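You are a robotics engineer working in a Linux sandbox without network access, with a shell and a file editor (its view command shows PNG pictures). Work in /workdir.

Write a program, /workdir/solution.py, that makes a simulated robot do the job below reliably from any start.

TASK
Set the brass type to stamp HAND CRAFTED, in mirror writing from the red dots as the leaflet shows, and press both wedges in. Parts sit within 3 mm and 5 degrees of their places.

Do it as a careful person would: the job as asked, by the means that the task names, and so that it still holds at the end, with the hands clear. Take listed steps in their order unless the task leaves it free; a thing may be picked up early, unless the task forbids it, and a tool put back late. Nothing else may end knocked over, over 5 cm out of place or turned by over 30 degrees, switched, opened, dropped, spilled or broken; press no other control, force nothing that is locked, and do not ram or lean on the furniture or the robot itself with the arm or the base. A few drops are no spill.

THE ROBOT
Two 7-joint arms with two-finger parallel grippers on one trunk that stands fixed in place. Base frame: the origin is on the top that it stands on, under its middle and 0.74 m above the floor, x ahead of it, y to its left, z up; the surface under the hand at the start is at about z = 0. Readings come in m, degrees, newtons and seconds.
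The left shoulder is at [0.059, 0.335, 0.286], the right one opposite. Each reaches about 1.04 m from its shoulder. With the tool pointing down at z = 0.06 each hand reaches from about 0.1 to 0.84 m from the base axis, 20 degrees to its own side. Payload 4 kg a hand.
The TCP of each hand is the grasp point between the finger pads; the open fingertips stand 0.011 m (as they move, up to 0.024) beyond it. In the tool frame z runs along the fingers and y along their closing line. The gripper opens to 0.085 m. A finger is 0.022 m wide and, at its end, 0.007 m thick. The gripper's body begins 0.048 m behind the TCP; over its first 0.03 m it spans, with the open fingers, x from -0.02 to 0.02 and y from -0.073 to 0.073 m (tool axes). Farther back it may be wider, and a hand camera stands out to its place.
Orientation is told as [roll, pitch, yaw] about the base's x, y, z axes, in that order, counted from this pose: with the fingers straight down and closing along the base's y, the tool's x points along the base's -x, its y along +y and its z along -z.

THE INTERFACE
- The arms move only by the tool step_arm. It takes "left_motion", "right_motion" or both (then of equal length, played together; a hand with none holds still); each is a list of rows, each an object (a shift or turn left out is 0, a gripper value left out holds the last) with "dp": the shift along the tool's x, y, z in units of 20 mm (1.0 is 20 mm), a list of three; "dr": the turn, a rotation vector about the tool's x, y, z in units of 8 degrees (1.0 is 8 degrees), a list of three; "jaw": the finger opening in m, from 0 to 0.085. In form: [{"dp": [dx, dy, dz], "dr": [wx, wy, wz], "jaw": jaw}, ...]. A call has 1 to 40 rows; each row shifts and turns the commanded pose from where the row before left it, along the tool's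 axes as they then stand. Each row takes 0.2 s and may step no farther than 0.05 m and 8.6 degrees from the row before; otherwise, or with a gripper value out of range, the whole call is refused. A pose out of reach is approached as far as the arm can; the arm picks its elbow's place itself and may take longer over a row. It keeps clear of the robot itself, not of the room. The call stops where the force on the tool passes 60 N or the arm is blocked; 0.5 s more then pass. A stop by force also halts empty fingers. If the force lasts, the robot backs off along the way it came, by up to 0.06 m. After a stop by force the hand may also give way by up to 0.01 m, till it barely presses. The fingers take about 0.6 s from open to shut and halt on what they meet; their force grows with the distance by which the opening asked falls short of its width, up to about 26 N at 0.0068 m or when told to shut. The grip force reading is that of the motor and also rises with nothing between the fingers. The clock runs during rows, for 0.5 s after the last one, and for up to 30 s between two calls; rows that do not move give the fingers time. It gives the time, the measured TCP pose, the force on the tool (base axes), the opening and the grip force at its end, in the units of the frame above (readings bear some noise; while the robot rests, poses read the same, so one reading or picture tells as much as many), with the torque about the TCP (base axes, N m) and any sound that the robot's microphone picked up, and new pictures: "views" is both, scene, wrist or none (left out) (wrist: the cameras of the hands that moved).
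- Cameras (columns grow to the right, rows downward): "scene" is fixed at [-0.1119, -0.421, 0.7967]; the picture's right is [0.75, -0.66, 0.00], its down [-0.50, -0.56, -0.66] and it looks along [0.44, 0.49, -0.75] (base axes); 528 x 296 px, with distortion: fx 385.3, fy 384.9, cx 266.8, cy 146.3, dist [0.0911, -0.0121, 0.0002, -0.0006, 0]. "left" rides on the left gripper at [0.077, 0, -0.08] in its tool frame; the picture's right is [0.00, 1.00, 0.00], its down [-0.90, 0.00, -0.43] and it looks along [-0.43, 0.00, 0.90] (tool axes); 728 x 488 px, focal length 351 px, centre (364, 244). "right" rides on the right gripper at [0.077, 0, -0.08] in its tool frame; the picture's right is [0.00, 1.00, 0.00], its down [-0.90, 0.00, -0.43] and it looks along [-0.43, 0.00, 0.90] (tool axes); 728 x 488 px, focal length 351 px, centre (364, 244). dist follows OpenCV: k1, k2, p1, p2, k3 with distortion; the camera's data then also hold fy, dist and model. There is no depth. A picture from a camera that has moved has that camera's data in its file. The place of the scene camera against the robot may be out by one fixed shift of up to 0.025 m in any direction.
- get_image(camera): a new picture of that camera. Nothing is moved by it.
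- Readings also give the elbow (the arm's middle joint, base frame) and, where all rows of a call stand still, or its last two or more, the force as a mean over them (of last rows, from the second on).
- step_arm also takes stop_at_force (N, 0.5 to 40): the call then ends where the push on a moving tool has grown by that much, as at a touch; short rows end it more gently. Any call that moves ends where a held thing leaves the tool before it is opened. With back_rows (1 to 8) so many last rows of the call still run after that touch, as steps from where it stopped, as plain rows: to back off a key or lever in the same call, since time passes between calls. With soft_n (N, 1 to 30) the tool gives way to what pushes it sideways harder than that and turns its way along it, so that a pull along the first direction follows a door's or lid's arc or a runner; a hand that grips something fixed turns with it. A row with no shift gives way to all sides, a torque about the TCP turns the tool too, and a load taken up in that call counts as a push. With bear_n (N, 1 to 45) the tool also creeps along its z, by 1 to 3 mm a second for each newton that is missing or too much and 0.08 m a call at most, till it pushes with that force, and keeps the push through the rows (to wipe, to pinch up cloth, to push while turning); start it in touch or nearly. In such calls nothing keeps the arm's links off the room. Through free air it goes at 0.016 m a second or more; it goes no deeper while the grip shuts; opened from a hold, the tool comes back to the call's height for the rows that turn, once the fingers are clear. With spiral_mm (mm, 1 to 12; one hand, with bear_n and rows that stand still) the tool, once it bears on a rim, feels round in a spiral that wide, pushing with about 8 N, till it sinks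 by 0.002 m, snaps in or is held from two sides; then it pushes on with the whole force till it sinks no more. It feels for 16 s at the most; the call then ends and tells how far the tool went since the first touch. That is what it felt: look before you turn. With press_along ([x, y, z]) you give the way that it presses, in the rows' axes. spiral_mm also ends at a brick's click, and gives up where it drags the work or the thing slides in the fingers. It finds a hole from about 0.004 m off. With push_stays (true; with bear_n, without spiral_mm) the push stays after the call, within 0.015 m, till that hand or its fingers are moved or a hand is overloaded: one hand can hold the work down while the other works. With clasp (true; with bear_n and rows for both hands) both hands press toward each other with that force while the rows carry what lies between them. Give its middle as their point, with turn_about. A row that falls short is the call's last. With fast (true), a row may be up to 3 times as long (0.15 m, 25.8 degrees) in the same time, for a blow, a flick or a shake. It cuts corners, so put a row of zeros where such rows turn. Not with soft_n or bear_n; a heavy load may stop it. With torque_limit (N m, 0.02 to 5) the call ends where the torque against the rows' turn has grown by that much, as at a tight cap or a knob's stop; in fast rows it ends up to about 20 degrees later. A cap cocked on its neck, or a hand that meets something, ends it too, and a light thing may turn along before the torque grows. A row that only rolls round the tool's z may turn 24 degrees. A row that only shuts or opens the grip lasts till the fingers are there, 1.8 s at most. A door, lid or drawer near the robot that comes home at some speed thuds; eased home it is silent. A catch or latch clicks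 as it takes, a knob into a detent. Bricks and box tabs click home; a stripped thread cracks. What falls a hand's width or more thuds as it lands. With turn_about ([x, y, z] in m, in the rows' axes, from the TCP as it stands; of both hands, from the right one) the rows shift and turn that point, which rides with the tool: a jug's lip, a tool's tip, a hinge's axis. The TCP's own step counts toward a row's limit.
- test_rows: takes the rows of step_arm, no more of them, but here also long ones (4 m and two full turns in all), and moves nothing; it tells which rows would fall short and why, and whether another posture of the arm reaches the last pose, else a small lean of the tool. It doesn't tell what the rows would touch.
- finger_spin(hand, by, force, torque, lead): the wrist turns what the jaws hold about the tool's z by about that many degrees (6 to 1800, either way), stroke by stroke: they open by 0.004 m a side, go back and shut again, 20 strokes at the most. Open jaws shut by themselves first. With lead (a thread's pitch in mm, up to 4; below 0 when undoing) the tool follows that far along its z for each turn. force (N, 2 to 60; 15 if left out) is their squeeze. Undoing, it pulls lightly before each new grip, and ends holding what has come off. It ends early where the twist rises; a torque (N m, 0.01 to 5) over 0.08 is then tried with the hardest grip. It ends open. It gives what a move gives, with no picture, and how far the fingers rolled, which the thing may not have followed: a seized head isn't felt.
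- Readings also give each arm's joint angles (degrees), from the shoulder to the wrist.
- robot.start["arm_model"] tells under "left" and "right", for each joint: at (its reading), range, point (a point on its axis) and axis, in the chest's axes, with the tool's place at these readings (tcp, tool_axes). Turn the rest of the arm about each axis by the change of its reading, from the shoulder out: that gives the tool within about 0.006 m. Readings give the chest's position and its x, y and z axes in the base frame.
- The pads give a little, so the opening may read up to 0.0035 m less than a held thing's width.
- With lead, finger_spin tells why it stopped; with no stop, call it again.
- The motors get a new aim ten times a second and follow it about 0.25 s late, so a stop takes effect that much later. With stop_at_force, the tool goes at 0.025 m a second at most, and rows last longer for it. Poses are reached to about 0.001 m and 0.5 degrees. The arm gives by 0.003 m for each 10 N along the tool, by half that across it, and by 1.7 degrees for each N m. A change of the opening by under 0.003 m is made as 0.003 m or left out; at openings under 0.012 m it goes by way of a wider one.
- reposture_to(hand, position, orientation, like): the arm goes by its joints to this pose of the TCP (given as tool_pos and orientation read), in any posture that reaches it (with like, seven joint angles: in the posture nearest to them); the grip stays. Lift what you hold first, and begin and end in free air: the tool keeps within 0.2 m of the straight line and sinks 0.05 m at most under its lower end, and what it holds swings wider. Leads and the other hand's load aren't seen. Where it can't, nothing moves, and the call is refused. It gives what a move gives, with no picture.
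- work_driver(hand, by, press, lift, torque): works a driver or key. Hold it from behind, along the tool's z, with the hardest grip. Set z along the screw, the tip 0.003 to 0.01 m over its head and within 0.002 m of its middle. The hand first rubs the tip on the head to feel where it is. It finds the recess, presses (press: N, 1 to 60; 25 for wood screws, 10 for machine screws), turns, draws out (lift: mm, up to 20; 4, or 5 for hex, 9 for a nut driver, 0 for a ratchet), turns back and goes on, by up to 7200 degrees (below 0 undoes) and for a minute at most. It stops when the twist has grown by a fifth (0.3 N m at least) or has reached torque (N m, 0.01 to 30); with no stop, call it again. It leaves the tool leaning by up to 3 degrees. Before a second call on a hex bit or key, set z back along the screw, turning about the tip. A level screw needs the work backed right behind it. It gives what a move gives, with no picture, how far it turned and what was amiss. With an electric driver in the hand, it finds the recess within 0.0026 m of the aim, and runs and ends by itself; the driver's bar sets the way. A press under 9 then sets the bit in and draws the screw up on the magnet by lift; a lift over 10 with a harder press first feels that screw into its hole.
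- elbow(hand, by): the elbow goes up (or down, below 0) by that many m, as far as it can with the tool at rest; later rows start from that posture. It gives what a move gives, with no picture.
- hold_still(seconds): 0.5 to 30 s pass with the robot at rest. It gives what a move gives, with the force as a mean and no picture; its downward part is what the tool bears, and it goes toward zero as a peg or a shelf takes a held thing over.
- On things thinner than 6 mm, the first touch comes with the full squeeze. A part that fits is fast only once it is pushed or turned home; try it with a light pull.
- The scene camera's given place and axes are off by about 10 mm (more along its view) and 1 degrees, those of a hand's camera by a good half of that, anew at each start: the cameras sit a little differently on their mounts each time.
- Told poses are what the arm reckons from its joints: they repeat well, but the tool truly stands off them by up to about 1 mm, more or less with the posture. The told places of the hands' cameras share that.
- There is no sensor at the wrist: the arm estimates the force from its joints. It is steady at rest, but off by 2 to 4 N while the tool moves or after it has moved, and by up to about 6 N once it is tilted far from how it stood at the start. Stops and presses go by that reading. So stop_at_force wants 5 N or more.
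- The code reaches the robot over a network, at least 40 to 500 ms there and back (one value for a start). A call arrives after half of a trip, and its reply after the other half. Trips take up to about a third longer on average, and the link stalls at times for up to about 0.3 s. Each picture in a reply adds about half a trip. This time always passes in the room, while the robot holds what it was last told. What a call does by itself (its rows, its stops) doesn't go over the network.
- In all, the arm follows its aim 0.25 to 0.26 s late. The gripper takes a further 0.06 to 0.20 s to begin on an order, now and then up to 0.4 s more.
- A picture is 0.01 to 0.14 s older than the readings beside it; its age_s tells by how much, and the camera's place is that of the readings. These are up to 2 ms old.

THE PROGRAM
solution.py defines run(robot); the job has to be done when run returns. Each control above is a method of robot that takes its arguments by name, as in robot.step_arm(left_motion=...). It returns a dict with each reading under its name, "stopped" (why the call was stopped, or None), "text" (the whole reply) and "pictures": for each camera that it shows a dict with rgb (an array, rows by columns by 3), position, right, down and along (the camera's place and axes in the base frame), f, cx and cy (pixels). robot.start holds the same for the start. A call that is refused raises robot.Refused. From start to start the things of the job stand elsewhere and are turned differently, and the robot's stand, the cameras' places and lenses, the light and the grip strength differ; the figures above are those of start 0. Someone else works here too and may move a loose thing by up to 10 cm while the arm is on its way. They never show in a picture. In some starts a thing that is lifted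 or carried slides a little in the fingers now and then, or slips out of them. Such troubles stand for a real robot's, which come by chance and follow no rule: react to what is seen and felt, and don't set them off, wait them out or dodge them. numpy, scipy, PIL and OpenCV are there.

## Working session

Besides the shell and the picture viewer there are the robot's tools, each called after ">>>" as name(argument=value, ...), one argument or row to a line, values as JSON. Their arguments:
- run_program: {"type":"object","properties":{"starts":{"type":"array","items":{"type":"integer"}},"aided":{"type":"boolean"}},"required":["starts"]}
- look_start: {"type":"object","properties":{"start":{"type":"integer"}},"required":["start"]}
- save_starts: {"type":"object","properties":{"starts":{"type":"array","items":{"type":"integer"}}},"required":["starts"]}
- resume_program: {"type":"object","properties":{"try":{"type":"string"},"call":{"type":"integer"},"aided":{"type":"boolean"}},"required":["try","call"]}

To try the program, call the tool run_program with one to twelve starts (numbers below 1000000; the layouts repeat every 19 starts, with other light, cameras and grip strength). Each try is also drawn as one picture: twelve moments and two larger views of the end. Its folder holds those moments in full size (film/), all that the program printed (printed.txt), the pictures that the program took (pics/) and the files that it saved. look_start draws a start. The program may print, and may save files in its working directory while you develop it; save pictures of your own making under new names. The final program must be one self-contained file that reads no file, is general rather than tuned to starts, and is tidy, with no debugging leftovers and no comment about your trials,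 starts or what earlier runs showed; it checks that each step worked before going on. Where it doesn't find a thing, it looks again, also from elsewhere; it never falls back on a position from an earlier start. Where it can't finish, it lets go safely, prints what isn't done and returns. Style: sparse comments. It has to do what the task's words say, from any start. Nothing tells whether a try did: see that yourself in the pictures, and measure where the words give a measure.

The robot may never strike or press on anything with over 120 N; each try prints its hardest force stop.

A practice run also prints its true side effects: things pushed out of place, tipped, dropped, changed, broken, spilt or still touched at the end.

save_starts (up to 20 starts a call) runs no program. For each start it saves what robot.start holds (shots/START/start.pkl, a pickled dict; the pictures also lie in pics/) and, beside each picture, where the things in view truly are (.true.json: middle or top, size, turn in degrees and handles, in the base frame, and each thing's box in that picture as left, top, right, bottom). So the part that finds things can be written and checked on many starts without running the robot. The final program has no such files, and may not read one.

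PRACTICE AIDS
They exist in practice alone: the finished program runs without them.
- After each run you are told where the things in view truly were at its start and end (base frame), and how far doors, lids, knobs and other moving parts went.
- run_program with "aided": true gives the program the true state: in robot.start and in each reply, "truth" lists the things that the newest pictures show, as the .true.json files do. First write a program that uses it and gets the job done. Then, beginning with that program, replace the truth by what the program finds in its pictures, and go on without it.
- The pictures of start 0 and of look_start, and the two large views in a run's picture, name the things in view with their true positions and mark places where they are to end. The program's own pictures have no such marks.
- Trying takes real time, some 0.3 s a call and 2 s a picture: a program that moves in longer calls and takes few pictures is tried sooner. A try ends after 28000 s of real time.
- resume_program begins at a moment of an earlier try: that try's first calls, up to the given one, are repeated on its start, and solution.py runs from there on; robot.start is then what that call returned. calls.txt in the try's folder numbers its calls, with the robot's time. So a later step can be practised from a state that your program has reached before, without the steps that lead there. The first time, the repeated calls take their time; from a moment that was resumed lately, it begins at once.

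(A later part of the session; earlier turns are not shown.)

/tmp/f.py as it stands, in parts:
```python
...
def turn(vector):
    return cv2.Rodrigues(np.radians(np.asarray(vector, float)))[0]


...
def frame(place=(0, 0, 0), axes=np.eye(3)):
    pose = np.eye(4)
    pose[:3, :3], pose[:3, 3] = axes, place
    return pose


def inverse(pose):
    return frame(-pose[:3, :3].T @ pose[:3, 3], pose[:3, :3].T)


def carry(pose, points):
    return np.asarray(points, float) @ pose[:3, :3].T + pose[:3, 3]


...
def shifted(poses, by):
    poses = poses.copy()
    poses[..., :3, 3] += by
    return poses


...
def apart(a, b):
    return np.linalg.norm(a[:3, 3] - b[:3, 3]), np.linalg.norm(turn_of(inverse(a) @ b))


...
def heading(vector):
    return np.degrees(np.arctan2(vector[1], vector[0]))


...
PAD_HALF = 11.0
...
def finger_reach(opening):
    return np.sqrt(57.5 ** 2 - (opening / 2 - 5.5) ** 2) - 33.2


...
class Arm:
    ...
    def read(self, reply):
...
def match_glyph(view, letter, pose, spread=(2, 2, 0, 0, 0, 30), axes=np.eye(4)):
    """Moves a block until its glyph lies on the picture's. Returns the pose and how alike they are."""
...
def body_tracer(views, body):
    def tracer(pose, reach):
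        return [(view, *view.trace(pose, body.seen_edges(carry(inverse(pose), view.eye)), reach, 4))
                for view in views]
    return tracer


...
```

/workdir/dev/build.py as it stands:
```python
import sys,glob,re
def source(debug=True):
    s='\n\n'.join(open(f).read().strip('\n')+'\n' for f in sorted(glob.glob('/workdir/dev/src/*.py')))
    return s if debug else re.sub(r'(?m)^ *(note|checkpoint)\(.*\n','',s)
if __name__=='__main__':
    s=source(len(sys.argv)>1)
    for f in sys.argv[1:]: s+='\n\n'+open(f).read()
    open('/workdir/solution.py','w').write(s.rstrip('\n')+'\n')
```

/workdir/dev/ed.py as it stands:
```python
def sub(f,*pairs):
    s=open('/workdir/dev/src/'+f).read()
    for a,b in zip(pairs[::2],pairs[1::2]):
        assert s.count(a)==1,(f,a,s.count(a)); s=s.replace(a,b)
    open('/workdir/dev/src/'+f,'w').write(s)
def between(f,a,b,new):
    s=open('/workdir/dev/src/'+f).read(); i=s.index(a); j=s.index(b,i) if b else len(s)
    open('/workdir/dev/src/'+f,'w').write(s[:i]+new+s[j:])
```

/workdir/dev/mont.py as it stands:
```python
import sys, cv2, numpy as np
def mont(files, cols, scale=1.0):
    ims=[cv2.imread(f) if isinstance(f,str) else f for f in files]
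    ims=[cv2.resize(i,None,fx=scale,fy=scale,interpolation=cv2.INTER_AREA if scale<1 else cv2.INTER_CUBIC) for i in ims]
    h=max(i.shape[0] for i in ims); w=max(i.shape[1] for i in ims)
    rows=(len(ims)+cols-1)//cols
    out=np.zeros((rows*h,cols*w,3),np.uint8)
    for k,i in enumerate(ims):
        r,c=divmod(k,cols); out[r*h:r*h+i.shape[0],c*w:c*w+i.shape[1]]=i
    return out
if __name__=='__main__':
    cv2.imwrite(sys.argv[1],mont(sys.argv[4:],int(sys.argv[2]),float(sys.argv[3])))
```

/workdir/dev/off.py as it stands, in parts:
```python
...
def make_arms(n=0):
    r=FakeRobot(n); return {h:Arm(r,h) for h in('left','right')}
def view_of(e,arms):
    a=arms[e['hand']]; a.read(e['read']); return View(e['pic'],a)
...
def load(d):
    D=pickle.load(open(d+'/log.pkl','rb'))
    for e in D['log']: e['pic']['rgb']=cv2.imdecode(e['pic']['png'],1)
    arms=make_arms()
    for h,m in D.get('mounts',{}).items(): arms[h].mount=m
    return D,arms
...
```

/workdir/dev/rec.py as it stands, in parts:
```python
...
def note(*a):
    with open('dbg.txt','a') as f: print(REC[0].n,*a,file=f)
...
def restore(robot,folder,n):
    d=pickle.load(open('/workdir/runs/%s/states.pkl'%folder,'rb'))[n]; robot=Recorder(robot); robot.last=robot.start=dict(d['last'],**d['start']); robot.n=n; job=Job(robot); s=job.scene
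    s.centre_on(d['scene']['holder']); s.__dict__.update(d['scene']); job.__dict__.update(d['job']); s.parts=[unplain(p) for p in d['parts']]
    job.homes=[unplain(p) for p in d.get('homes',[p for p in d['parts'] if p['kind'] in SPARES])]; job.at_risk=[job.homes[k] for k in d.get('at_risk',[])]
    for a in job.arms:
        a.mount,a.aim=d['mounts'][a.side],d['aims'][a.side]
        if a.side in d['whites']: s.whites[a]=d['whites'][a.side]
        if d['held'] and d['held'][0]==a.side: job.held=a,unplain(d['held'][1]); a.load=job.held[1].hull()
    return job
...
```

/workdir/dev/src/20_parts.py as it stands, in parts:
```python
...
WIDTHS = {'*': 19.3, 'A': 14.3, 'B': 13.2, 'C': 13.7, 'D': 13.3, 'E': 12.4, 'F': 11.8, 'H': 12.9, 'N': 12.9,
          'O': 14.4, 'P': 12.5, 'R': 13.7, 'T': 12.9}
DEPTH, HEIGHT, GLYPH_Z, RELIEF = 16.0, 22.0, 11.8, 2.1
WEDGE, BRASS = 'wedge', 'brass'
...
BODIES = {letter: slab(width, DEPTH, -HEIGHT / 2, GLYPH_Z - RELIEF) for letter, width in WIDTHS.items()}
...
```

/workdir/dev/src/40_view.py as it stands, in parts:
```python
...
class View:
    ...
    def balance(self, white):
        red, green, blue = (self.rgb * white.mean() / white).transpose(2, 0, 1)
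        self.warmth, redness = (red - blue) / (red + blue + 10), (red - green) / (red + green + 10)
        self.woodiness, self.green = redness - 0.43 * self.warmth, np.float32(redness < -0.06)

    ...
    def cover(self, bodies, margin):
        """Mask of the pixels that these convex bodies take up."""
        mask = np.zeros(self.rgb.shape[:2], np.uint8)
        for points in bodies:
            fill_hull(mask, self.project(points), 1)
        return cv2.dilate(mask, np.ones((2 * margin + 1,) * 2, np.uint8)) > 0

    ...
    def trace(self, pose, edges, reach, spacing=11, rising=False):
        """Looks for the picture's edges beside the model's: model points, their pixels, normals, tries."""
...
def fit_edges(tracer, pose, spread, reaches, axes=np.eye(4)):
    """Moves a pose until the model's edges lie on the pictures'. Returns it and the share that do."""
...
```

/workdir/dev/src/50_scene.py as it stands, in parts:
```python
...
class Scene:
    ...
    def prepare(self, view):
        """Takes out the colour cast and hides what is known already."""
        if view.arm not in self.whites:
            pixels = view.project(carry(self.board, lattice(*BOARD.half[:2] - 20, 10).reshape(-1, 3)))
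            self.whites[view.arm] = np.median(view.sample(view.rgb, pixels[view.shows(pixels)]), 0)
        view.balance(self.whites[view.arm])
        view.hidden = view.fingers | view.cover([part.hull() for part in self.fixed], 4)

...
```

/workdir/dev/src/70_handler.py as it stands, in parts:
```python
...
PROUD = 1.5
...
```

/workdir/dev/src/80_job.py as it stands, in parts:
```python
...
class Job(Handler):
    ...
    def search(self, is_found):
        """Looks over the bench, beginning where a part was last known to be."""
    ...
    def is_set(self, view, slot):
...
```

View /workdir/m.png

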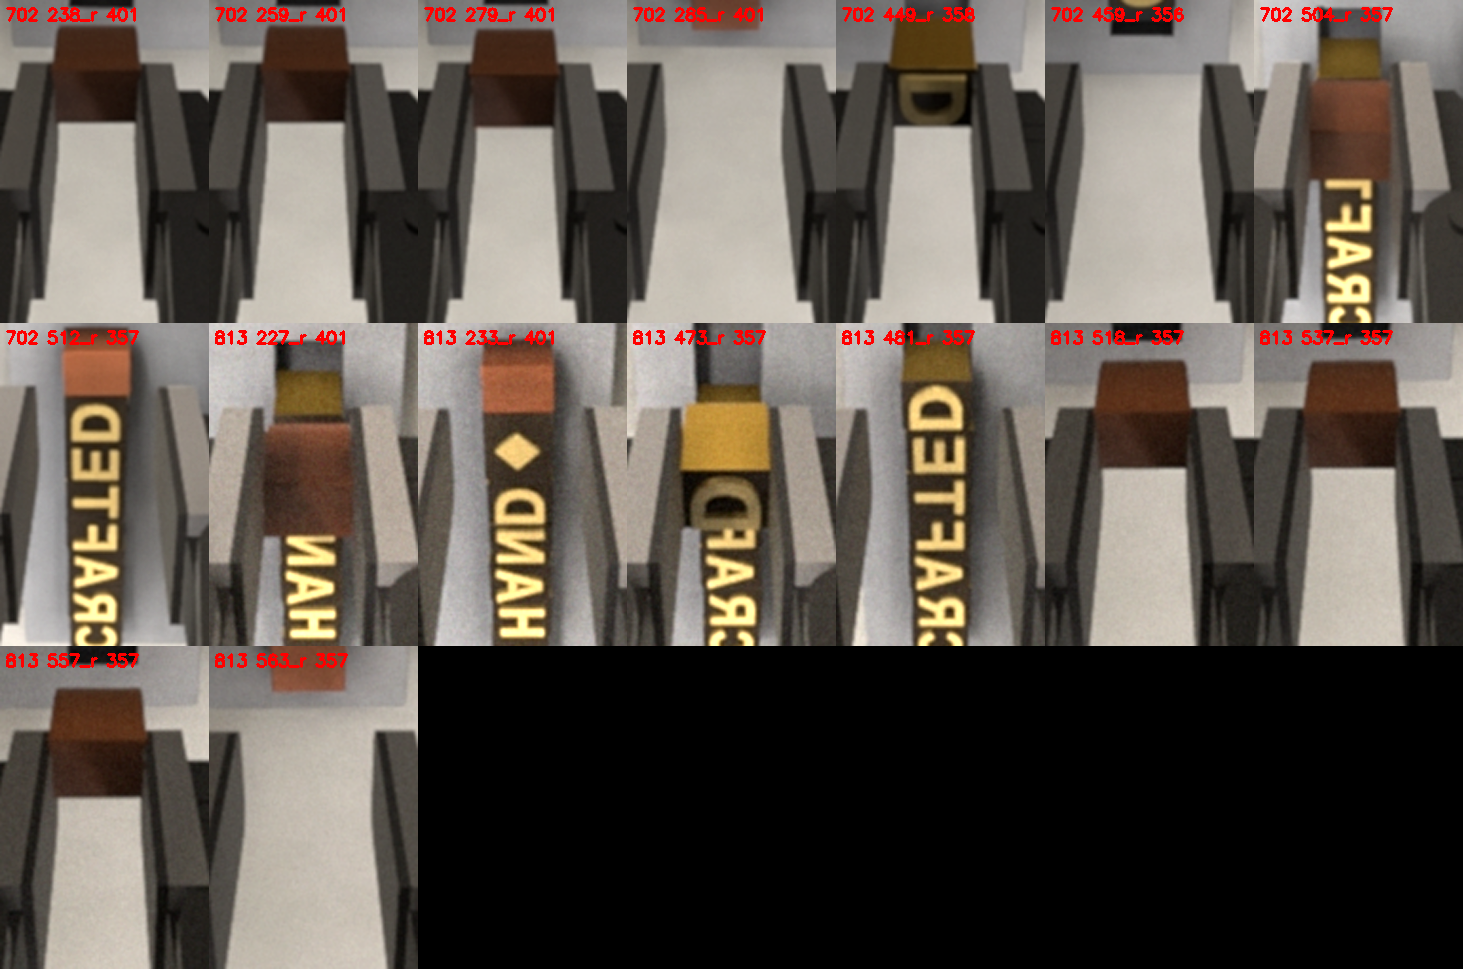

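```bash
cd /workdir && cat > dev/t33.py <<'E'
exec(open('/workdir/dev/off.py').read())
import os,re
if not os.path.exists('/tmp/wedges.pkl'):
    data=[]
    for d in sorted(glob.glob('runs/02[27]_*')+glob.glob('runs/031_*')):
        ns=[int(l.split()[0]) for l in open(d+'/dbg.txt') if 'grip wedge' in l]
        D=pickle.load(open(d+'/log.pkl','rb')); tr={int(l.split()[0]):l for l in open(d+'/trace.txt') if l[0].isdigit()}
        for e in D['log']:
            if e['n'] in ns:
                m=re.search(r'locking +\[ *(\S+) +(\S+) +(\S+)\]',tr[e['n']])
                e['pic']['rgb']=cv2.imdecode(e['pic']['png'],1); e.pop('truth')
                data.append((d[5:]+':%d'%e['n'],e,D['mounts'][e['hand']],np.sign(float(m[1]))))
        if d[5:8]=='031':
            s=d[9:]; e0=[e for e in D['log'] if e['hand']=='right' and e['n'] in ns][0]
            for k,sg in {'start702':((238,1),(259,1),(279,1),(504,-1)),'start813':((227,-1),(518,1),(537,1),(557,1))}[s]:
                e=dict(e0,pic=dict(e0['pic'],rgb=cv2.imread('runs/030_%s/pics/%d_right.png'%(s,k))[...,::-1].copy()))
                data.append(('030_%s:%d'%(s,k),e,D['mounts']['right'],sg))
    pickle.dump(data,open('/tmp/wedges.pkl','wb'))
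data=pickle.load(open('/tmp/wedges.pkl','rb')); arms=make_arms(); body=BODIES[WEDGE]
def cases():
    for name,e,mount,sg in data:
        arms[e['hand']].mount=mount; v=view_of(e,arms)
        yield name,v,sg,v.tool@frame((6.5*sg,0,finger_reach(DEPTH)+1.5),np.diag([1.,-1,-1]))
def old(v,ex): return fit_edges(body_tracer([v],body),ex,(2,.4,0,0,0,0),(10,6,3),v.tool)
def new(v,ex,spread=(2,.4,1.5,0,0,0),reaches=(4,2),shifts=(-3,0,3)):
    return max((fit_edges(body_tracer([v],body),shifted(ex,v.tool[:3,0]*s),spread,reaches,v.tool) for s in shifts),key=lambda t:t[1])
if __name__=='__main__':
    for label,f in (('old',old),('old+z',lambda v,ex:new(v,ex,reaches=(10,6,3),shifts=(0,))),('multi',lambda v,ex:new(v,ex,(2,.4,0,0,0,0))),('multi+z',new)):
        R=np.array([[(apart(p,e2)[0],s) for d in ((0,0,0),(4,0,0),(-4,0,0),(0,0,-5),(7,0,0),(-7,0,0)) for e2 in [shifted(ex,v.tool[:3,:3]@d)] for p,s in [f(v,e2)]] for name,v,sg,ex in cases()])
        ok=(R[...,0]<3)&(R[...,1]>.3)
        print(label,len(R),'pass',ok.sum(0),'lowest fits',np.sort(R[:,0,1])[:8],'largest shifts',np.sort(R[:,0,0])[-4:])
        print('   030:',[tuple(R[k,0].round(2)) for k,d in enumerate(data) if d[0][:3]=='030'])
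E
python3 dev/t33.py
```

```text
old 44 pass [40  3  0  1  2  5] lowest fits [0.14 0.15 0.28 0.29 0.33 0.37 0.38 0.38] largest shifts [0.71 1.2  1.29 1.33]
   030: [(0.5, 0.29), (0.48, 0.28), (0.59, 0.51), (0.09, 0.55), (0.28, 0.66), (1.29, 0.15), (1.33, 0.14), (0.15, 0.33)]
old+z 44 pass [38  7  1  5  3  7] lowest fits [0.37 0.47 0.53 0.54 0.54 0.54 0.55 0.55] largest shifts [3.76 3.96 3.97 4.76]
   030: [(3.46, 0.58), (1.83, 0.47), (2.0, 0.61), (2.18, 0.59), (0.75, 0.68), (3.96, 0.59), (4.76, 0.62), (3.76, 0.66)]
multi 44 pass [44  2  0  3 11  2] lowest fits [0.31 0.32 0.37 0.4  0.4  0.45 0.47 0.47] largest shifts [0.83 0.83 0.89 1.47]
   030: [(0.74, 0.31), (0.89, 0.32), (0.63, 0.51), (0.12, 0.54), (0.28, 0.66), (0.83, 0.47), (0.83, 0.47), (0.12, 0.37)]
multi+z 44 pass [39  4  1  7 14  9] lowest fits [0.43 0.49 0.53 0.55 0.56 0.56 0.57 0.58] largest shifts [3.71 3.98 4.02 4.06]
   030: [(2.56, 0.53), (1.99, 0.49), (2.32, 0.62), (2.28, 0.6), (0.75, 0.68), (3.71, 0.56), (4.02, 0.58), (4.06, 0.69)]
```

```bash
cd /workdir && cat > dev/t34.py <<'E'
src=open('/workdir/dev/t33.py').read().split("if __name__")[0]; exec(src)
W={}
def white(name,v):
    r=name.split(':')[0].replace('030_','031_')
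    if r not in W: S=pickle.load(open('runs/%s/states.pkl'%r,'rb')); W[r]=S[max(S)]['whites']
    return W[r][v.arm.side]
def iou(v,ex,th):
    inside,near=(v.cover([carry(ex,body.points)],m)&~v.fingers for m in (0,20))
    wood=near&(cv2.blur(v.woodiness,(5,5))>th)
    return (inside&wood).sum()/(inside|wood).sum()
V=list(cases())
for name,v,sg,ex in V: v.balance(white(name,v))
for th in (0,.01,.02,.03):
    print('th',th)
    for d in ((0,0,0),(1.5,0,0),(-1.5,0,0),(4,0,0),(-4,0,0),(0,0,-5),(7,0,0),(-7,0,0)):
        r=np.array([iou(v,shifted(ex,v.tool[:3,:3]@d),th) for name,v,sg,ex in V]); print('  ',d,np.percentile(r,(0,5,50,95,100)),V[r.argmin()][0] if not any(d) else '')
E
python3 dev/t34.py
```

```text
th 0
   (0, 0, 0) [0.41 0.45 0.71 0.81 0.83] 027_start38:392
   (1.5, 0, 0) [0.4  0.43 0.65 0.76 0.77] 
   (-1.5, 0, 0) [0.42 0.46 0.7  0.8  0.82] 
   (4, 0, 0) [0.39 0.41 0.51 0.61 0.62] 
   (-4, 0, 0) [0.42 0.45 0.62 0.71 0.75] 
   (0, 0, -5) [0.42 0.45 0.62 0.7  0.75] 
   (7, 0, 0) [0.37 0.38 0.42 0.45 0.45] 
   (-7, 0, 0) [0.42 0.44 0.52 0.62 0.63] 
th 0.01
   (0, 0, 0) [0.76 0.84 0.92 0.96 0.97] 022_start34:390
   (1.5, 0, 0) [0.72 0.8  0.89 0.95 0.97] 
   (-1.5, 0, 0) [0.7  0.74 0.83 0.9  0.93] 
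   (4, 0, 0) [0.61 0.66 0.72 0.79 0.81] 
   (-4, 0, 0) [0.59 0.61 0.69 0.77 0.79] 
   (0, 0, -5) [0.62 0.63 0.7  0.75 0.79] 
   (7, 0, 0) [0.46 0.51 0.55 0.59 0.63] 
   (-7, 0, 0) [0.46 0.48 0.54 0.63 0.64] 
th 0.02
   (0, 0, 0) [0.89 0.91 0.95 0.98 0.99] 030_start813:518
   (1.5, 0, 0) [0.84 0.85 0.91 0.94 0.97] 
   (-1.5, 0, 0) [0.77 0.8  0.85 0.91 0.95] 
   (4, 0, 0) [0.67 0.68 0.73 0.8  0.81] 
   (-4, 0, 0) [0.62 0.64 0.7  0.75 0.79] 
   (0, 0, -5) [0.64 0.65 0.71 0.76 0.78] 
   (7, 0, 0) [0.49 0.51 0.56 0.62 0.62] 
   (-7, 0, 0) [0.47 0.49 0.55 0.6  0.63] 
th 0.03
   (0, 0, 0) [0.89 0.91 0.94 0.97 0.97] 030_start813:537
   (1.5, 0, 0) [0.82 0.84 0.9  0.94 0.96] 
   (-1.5, 0, 0) [0.78 0.8  0.85 0.91 0.95] 
   (4, 0, 0) [0.64 0.67 0.72 0.79 0.81] 
   (-4, 0, 0) [0.62 0.65 0.7  0.75 0.79] 
   (0, 0, -5) [0.65 0.65 0.71 0.76 0.79] 
   (7, 0, 0) [0.47 0.49 0.55 0.62 0.62] 
   (-7, 0, 0) [0.48 0.49 0.54 0.6  0.62] 
```

```bash
cd /workdir && cat > /tmp/e4.py <<'E'
exec(open('/workdir/dev/ed.py').read())
between('80_job.py',"""        if part.kind == WEDGE:
            pose, fit = fit_edges(body_tracer([view], part.body), expected""","    def is_set(","""        if part.kind == WEDGE:
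            self.scene.prepare(view)
            inside, near = (view.cover([carry(expected, part.body.points)], rim) & ~view.fingers for rim in (0, 20))
            wood = near & (cv2.blur(view.woodiness, (5, 5)) > 0.025)
            note('grip wedge', round(np.sum(inside & wood) / np.sum(inside | wood), 2))
            return np.sum(inside & wood) > 0.75 * np.sum(inside | wood)
        starts = [shifted(expected, view.tool[:3, 0] * shift) for shift in (-2, 0, 2)]
        pose, fit = max((match_glyph(view, part.kind, start, (2, 0.5, 0, 0, 0, 0), view.tool) for start in starts),
                        key=lambda trial: trial[1])
        note('grip', part.kind, carry(inverse(view.tool), pose[:3, 3]) - part.place, round(fit, 2))
        return apart(pose, expected)[0] < 3 and fit > 0.65

""")
E
python3 /tmp/e4.py; python3 - <<'E'
import glob,re,numpy as np
np.set_printoptions(precision=2,suppress=True,linewidth=200)
G={k:[] for k in('grip letter (>0.65)','set letter True (>0.88)','set wedge with wood (>0.25)','wood there (>0.035)','wood absent','holder (>0.4)','wedge shift (<3.5)')}
for d in glob.glob('/workdir/runs/02[27]_*')+glob.glob('/workdir/runs/031_*'):
    w=0
    for l in open(d+'/dbg.txt'):
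        t=l.split()
        if len(t)<3: continue
        if t[1]=='grip' and t[2]!='wedge': G['grip letter (>0.65)'].append(float(t[-1]))
        if t[1]=='wood': w=float(t[2]); G['wood there (>0.035)' if w>.03 else 'wood absent'].append(w)
        if t[1]=='set' and t[2]=='wedge' and w>.03:
            G['set wedge with wood (>0.25)'].append(float(t[3])); G['wedge shift (<3.5)'].append(-np.linalg.norm(np.array(re.search(r'\[(.*)\]',l)[1].split(),float)))
        if t[1]=='set' and t[2]!='wedge' and float(t[3])>.7: G['set letter True (>0.88)'].append(float(t[3]))
        if t[1]=='holder' and t[2]!='seen': G['holder (>0.4)'].append(float(t[-1]))
for k,v in G.items(): print(k,len(v),np.sort(v)[:8] if k!='wood absent' else np.sort(v)[-5:],'median %.3f'%np.median(v))
E
```

```text
grip letter (>0.65) 234 [0.66 0.69 0.69 0.69 0.72 0.73 0.73 0.74] median 0.870
set letter True (>0.88) 407 [0.94 0.94 0.94 0.94 0.94 0.94 0.94 0.94] median 0.980
set wedge with wood (>0.25) 48 [0.42 0.46 0.49 0.51 0.54 0.56 0.58 0.59] median 0.665
wood there (>0.035) 48 [0.06 0.06 0.06 0.07 0.07 0.07 0.07 0.07] median 0.069
wood absent 26 [0.01 0.01 0.01 0.01 0.01] median 0.007
holder (>0.4) 605 [0.61 0.62 0.62 0.64 0.64 0.64 0.64 0.65] median 0.830
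wedge shift (<3.5) 48 [-2.07 -1.7  -1.45 -1.36 -1.35 -1.3  -1.22 -1.21] median -0.689
```

```bash
cd /workdir && cat > dev/t35.py <<'E'
exec(open('/workdir/dev/off.py').read())
import re
arms=make_arms(); R=[]; names=[]; crops=[]
ds=((0,0,0),(0,0,1.5),(0,0,-1.5),(5,0,0),(-5,0,0),(8,0,0),(-8,0,0),(0,0,-6))
for d in sorted(glob.glob('runs/02[27]_*')+glob.glob('runs/031_*')):
    ns={int(t[0]):(t[2],float(t[-1])) for t in map(str.split,open(d+'/dbg.txt')) if len(t)>3 and t[1]=='grip' and t[2]!='wedge'}
    D=pickle.load(open(d+'/log.pkl','rb'))
    for e in D['log']:
        if e['n'] in ns:
            kind,f0=ns[e['n']]; e['pic']['rgb']=cv2.imdecode(e['pic']['png'],1); arms[e['hand']].mount=D['mounts'][e['hand']]; v=view_of(e,arms)
            ax=turn(Z*heading(D['holder'][:,0])); sg=np.sign(ax[:,0]@v.tool[:3,0])
            ex=frame(carry(v.tool,(sg*(PROUD+PAD_HALF-WIDTHS[kind]/2),0,finger_reach(DEPTH)+2)),ax); row=[]
            for dd in ds:
                e2=shifted(ex,v.tool[:3,:3]@dd)
                p,f=max((match_glyph(v,kind,shifted(e2,v.tool[:3,0]*s),(2,.5,0,0,0,0),v.tool) for s in(-2,0,2)),key=lambda t:t[1]); row.append((apart(p,e2)[0],f))
            R.append(row); names.append((f0,kind,d[5:],e['n']))
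R=np.array(R); print(sorted(names)[:10]); print('offline lowest',np.sort(R[:,0,1])[:6])
for th in (.65,.55,.5,.45,.4): print(th,dict(zip(ds,((R[...,0]<3)&(R[...,1]>th)).sum(0).tolist())))
E
python3 dev/t35.py
```

```text
[(0.66, 'N', '027_start46', 112), (0.69, 'D', '027_start47', 384), (0.69, 'N', '027_start45', 126), (0.69, 'R', '027_start47', 287), (0.72, 'D', '027_start44', 433), (0.73, 'N', '022_start37', 152), (0.73, 'N', '027_start38', 108), (0.74, 'D', '027_start39', 427), (0.74, 'D', '027_start40', 374), (0.74, 'D', '027_start41', 125)]
offline lowest [0.66 0.69 0.69 0.69 0.72 0.72]
0.65 {(0, 0, 0): 234, (0, 0, 1.5): 232, (0, 0, -1.5): 231, (5, 0, 0): 2, (-5, 0, 0): 1, (8, 0, 0): 0, (-8, 0, 0): 0, (0, 0, -6): 0}
0.55 {(0, 0, 0): 234, (0, 0, 1.5): 233, (0, 0, -1.5): 231, (5, 0, 0): 3, (-5, 0, 0): 2, (8, 0, 0): 0, (-8, 0, 0): 4, (0, 0, -6): 2}
0.5 {(0, 0, 0): 234, (0, 0, 1.5): 233, (0, 0, -1.5): 231, (5, 0, 0): 5, (-5, 0, 0): 4, (8, 0, 0): 2, (-8, 0, 0): 20, (0, 0, -6): 6}
0.45 {(0, 0, 0): 234, (0, 0, 1.5): 233, (0, 0, -1.5): 231, (5, 0, 0): 8, (-5, 0, 0): 4, (8, 0, 0): 6, (-8, 0, 0): 55, (0, 0, -6): 10}
0.4 {(0, 0, 0): 234, (0, 0, 1.5): 233, (0, 0, -1.5): 231, (5, 0, 0): 11, (-5, 0, 0): 5, (8, 0, 0): 9, (-8, 0, 0): 77, (0, 0, -6): 17}
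```

```bash
cd /workdir && python3 - <<'E'
exec(open('/workdir/dev/ed.py').read())
sub('80_job.py',"< 3 and fit > 0.65","< 3 and fit > 0.55")
E
python3 dev/build.py && python3 dev/lint.py && grep -n -A13 "def grip_is_true" solution.py && cp solution.py dev/final_v2.py && md5sum solution.py
```

```text
undefined set()
once []
long [] lines 1703
1526:    def grip_is_true(self, view, part):
1527-        """Whether the part still sits between the pads as it was taken."""
1528-        expected = view.tool @ part.pose
1529-        if part.kind == WEDGE:
1530-            self.scene.prepare(view)
1531-            inside, near = (view.cover([carry(expected, part.body.points)], rim) & ~view.fingers for rim in (0, 20))
1532-            wood = near & (cv2.blur(view.woodiness, (5, 5)) > 0.025)
1533-            return np.sum(inside & wood) > 0.75 * np.sum(inside | wood)
1534-        starts = [shifted(expected, view.tool[:3, 0] * shift) for shift in (-2, 0, 2)]
1535-        pose, fit = max((match_glyph(view, part.kind, start, (2, 0.5, 0, 0, 0, 0), view.tool) for start in starts),
1536-                        key=lambda trial: trial[1])
1537-        return apart(pose, expected)[0] < 3 and fit > 0.55
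1538-
1539-    def is_set(self, view, slot):
cf9ae782e799c5fd4d3c2b7719fef9e4  solution.py
```

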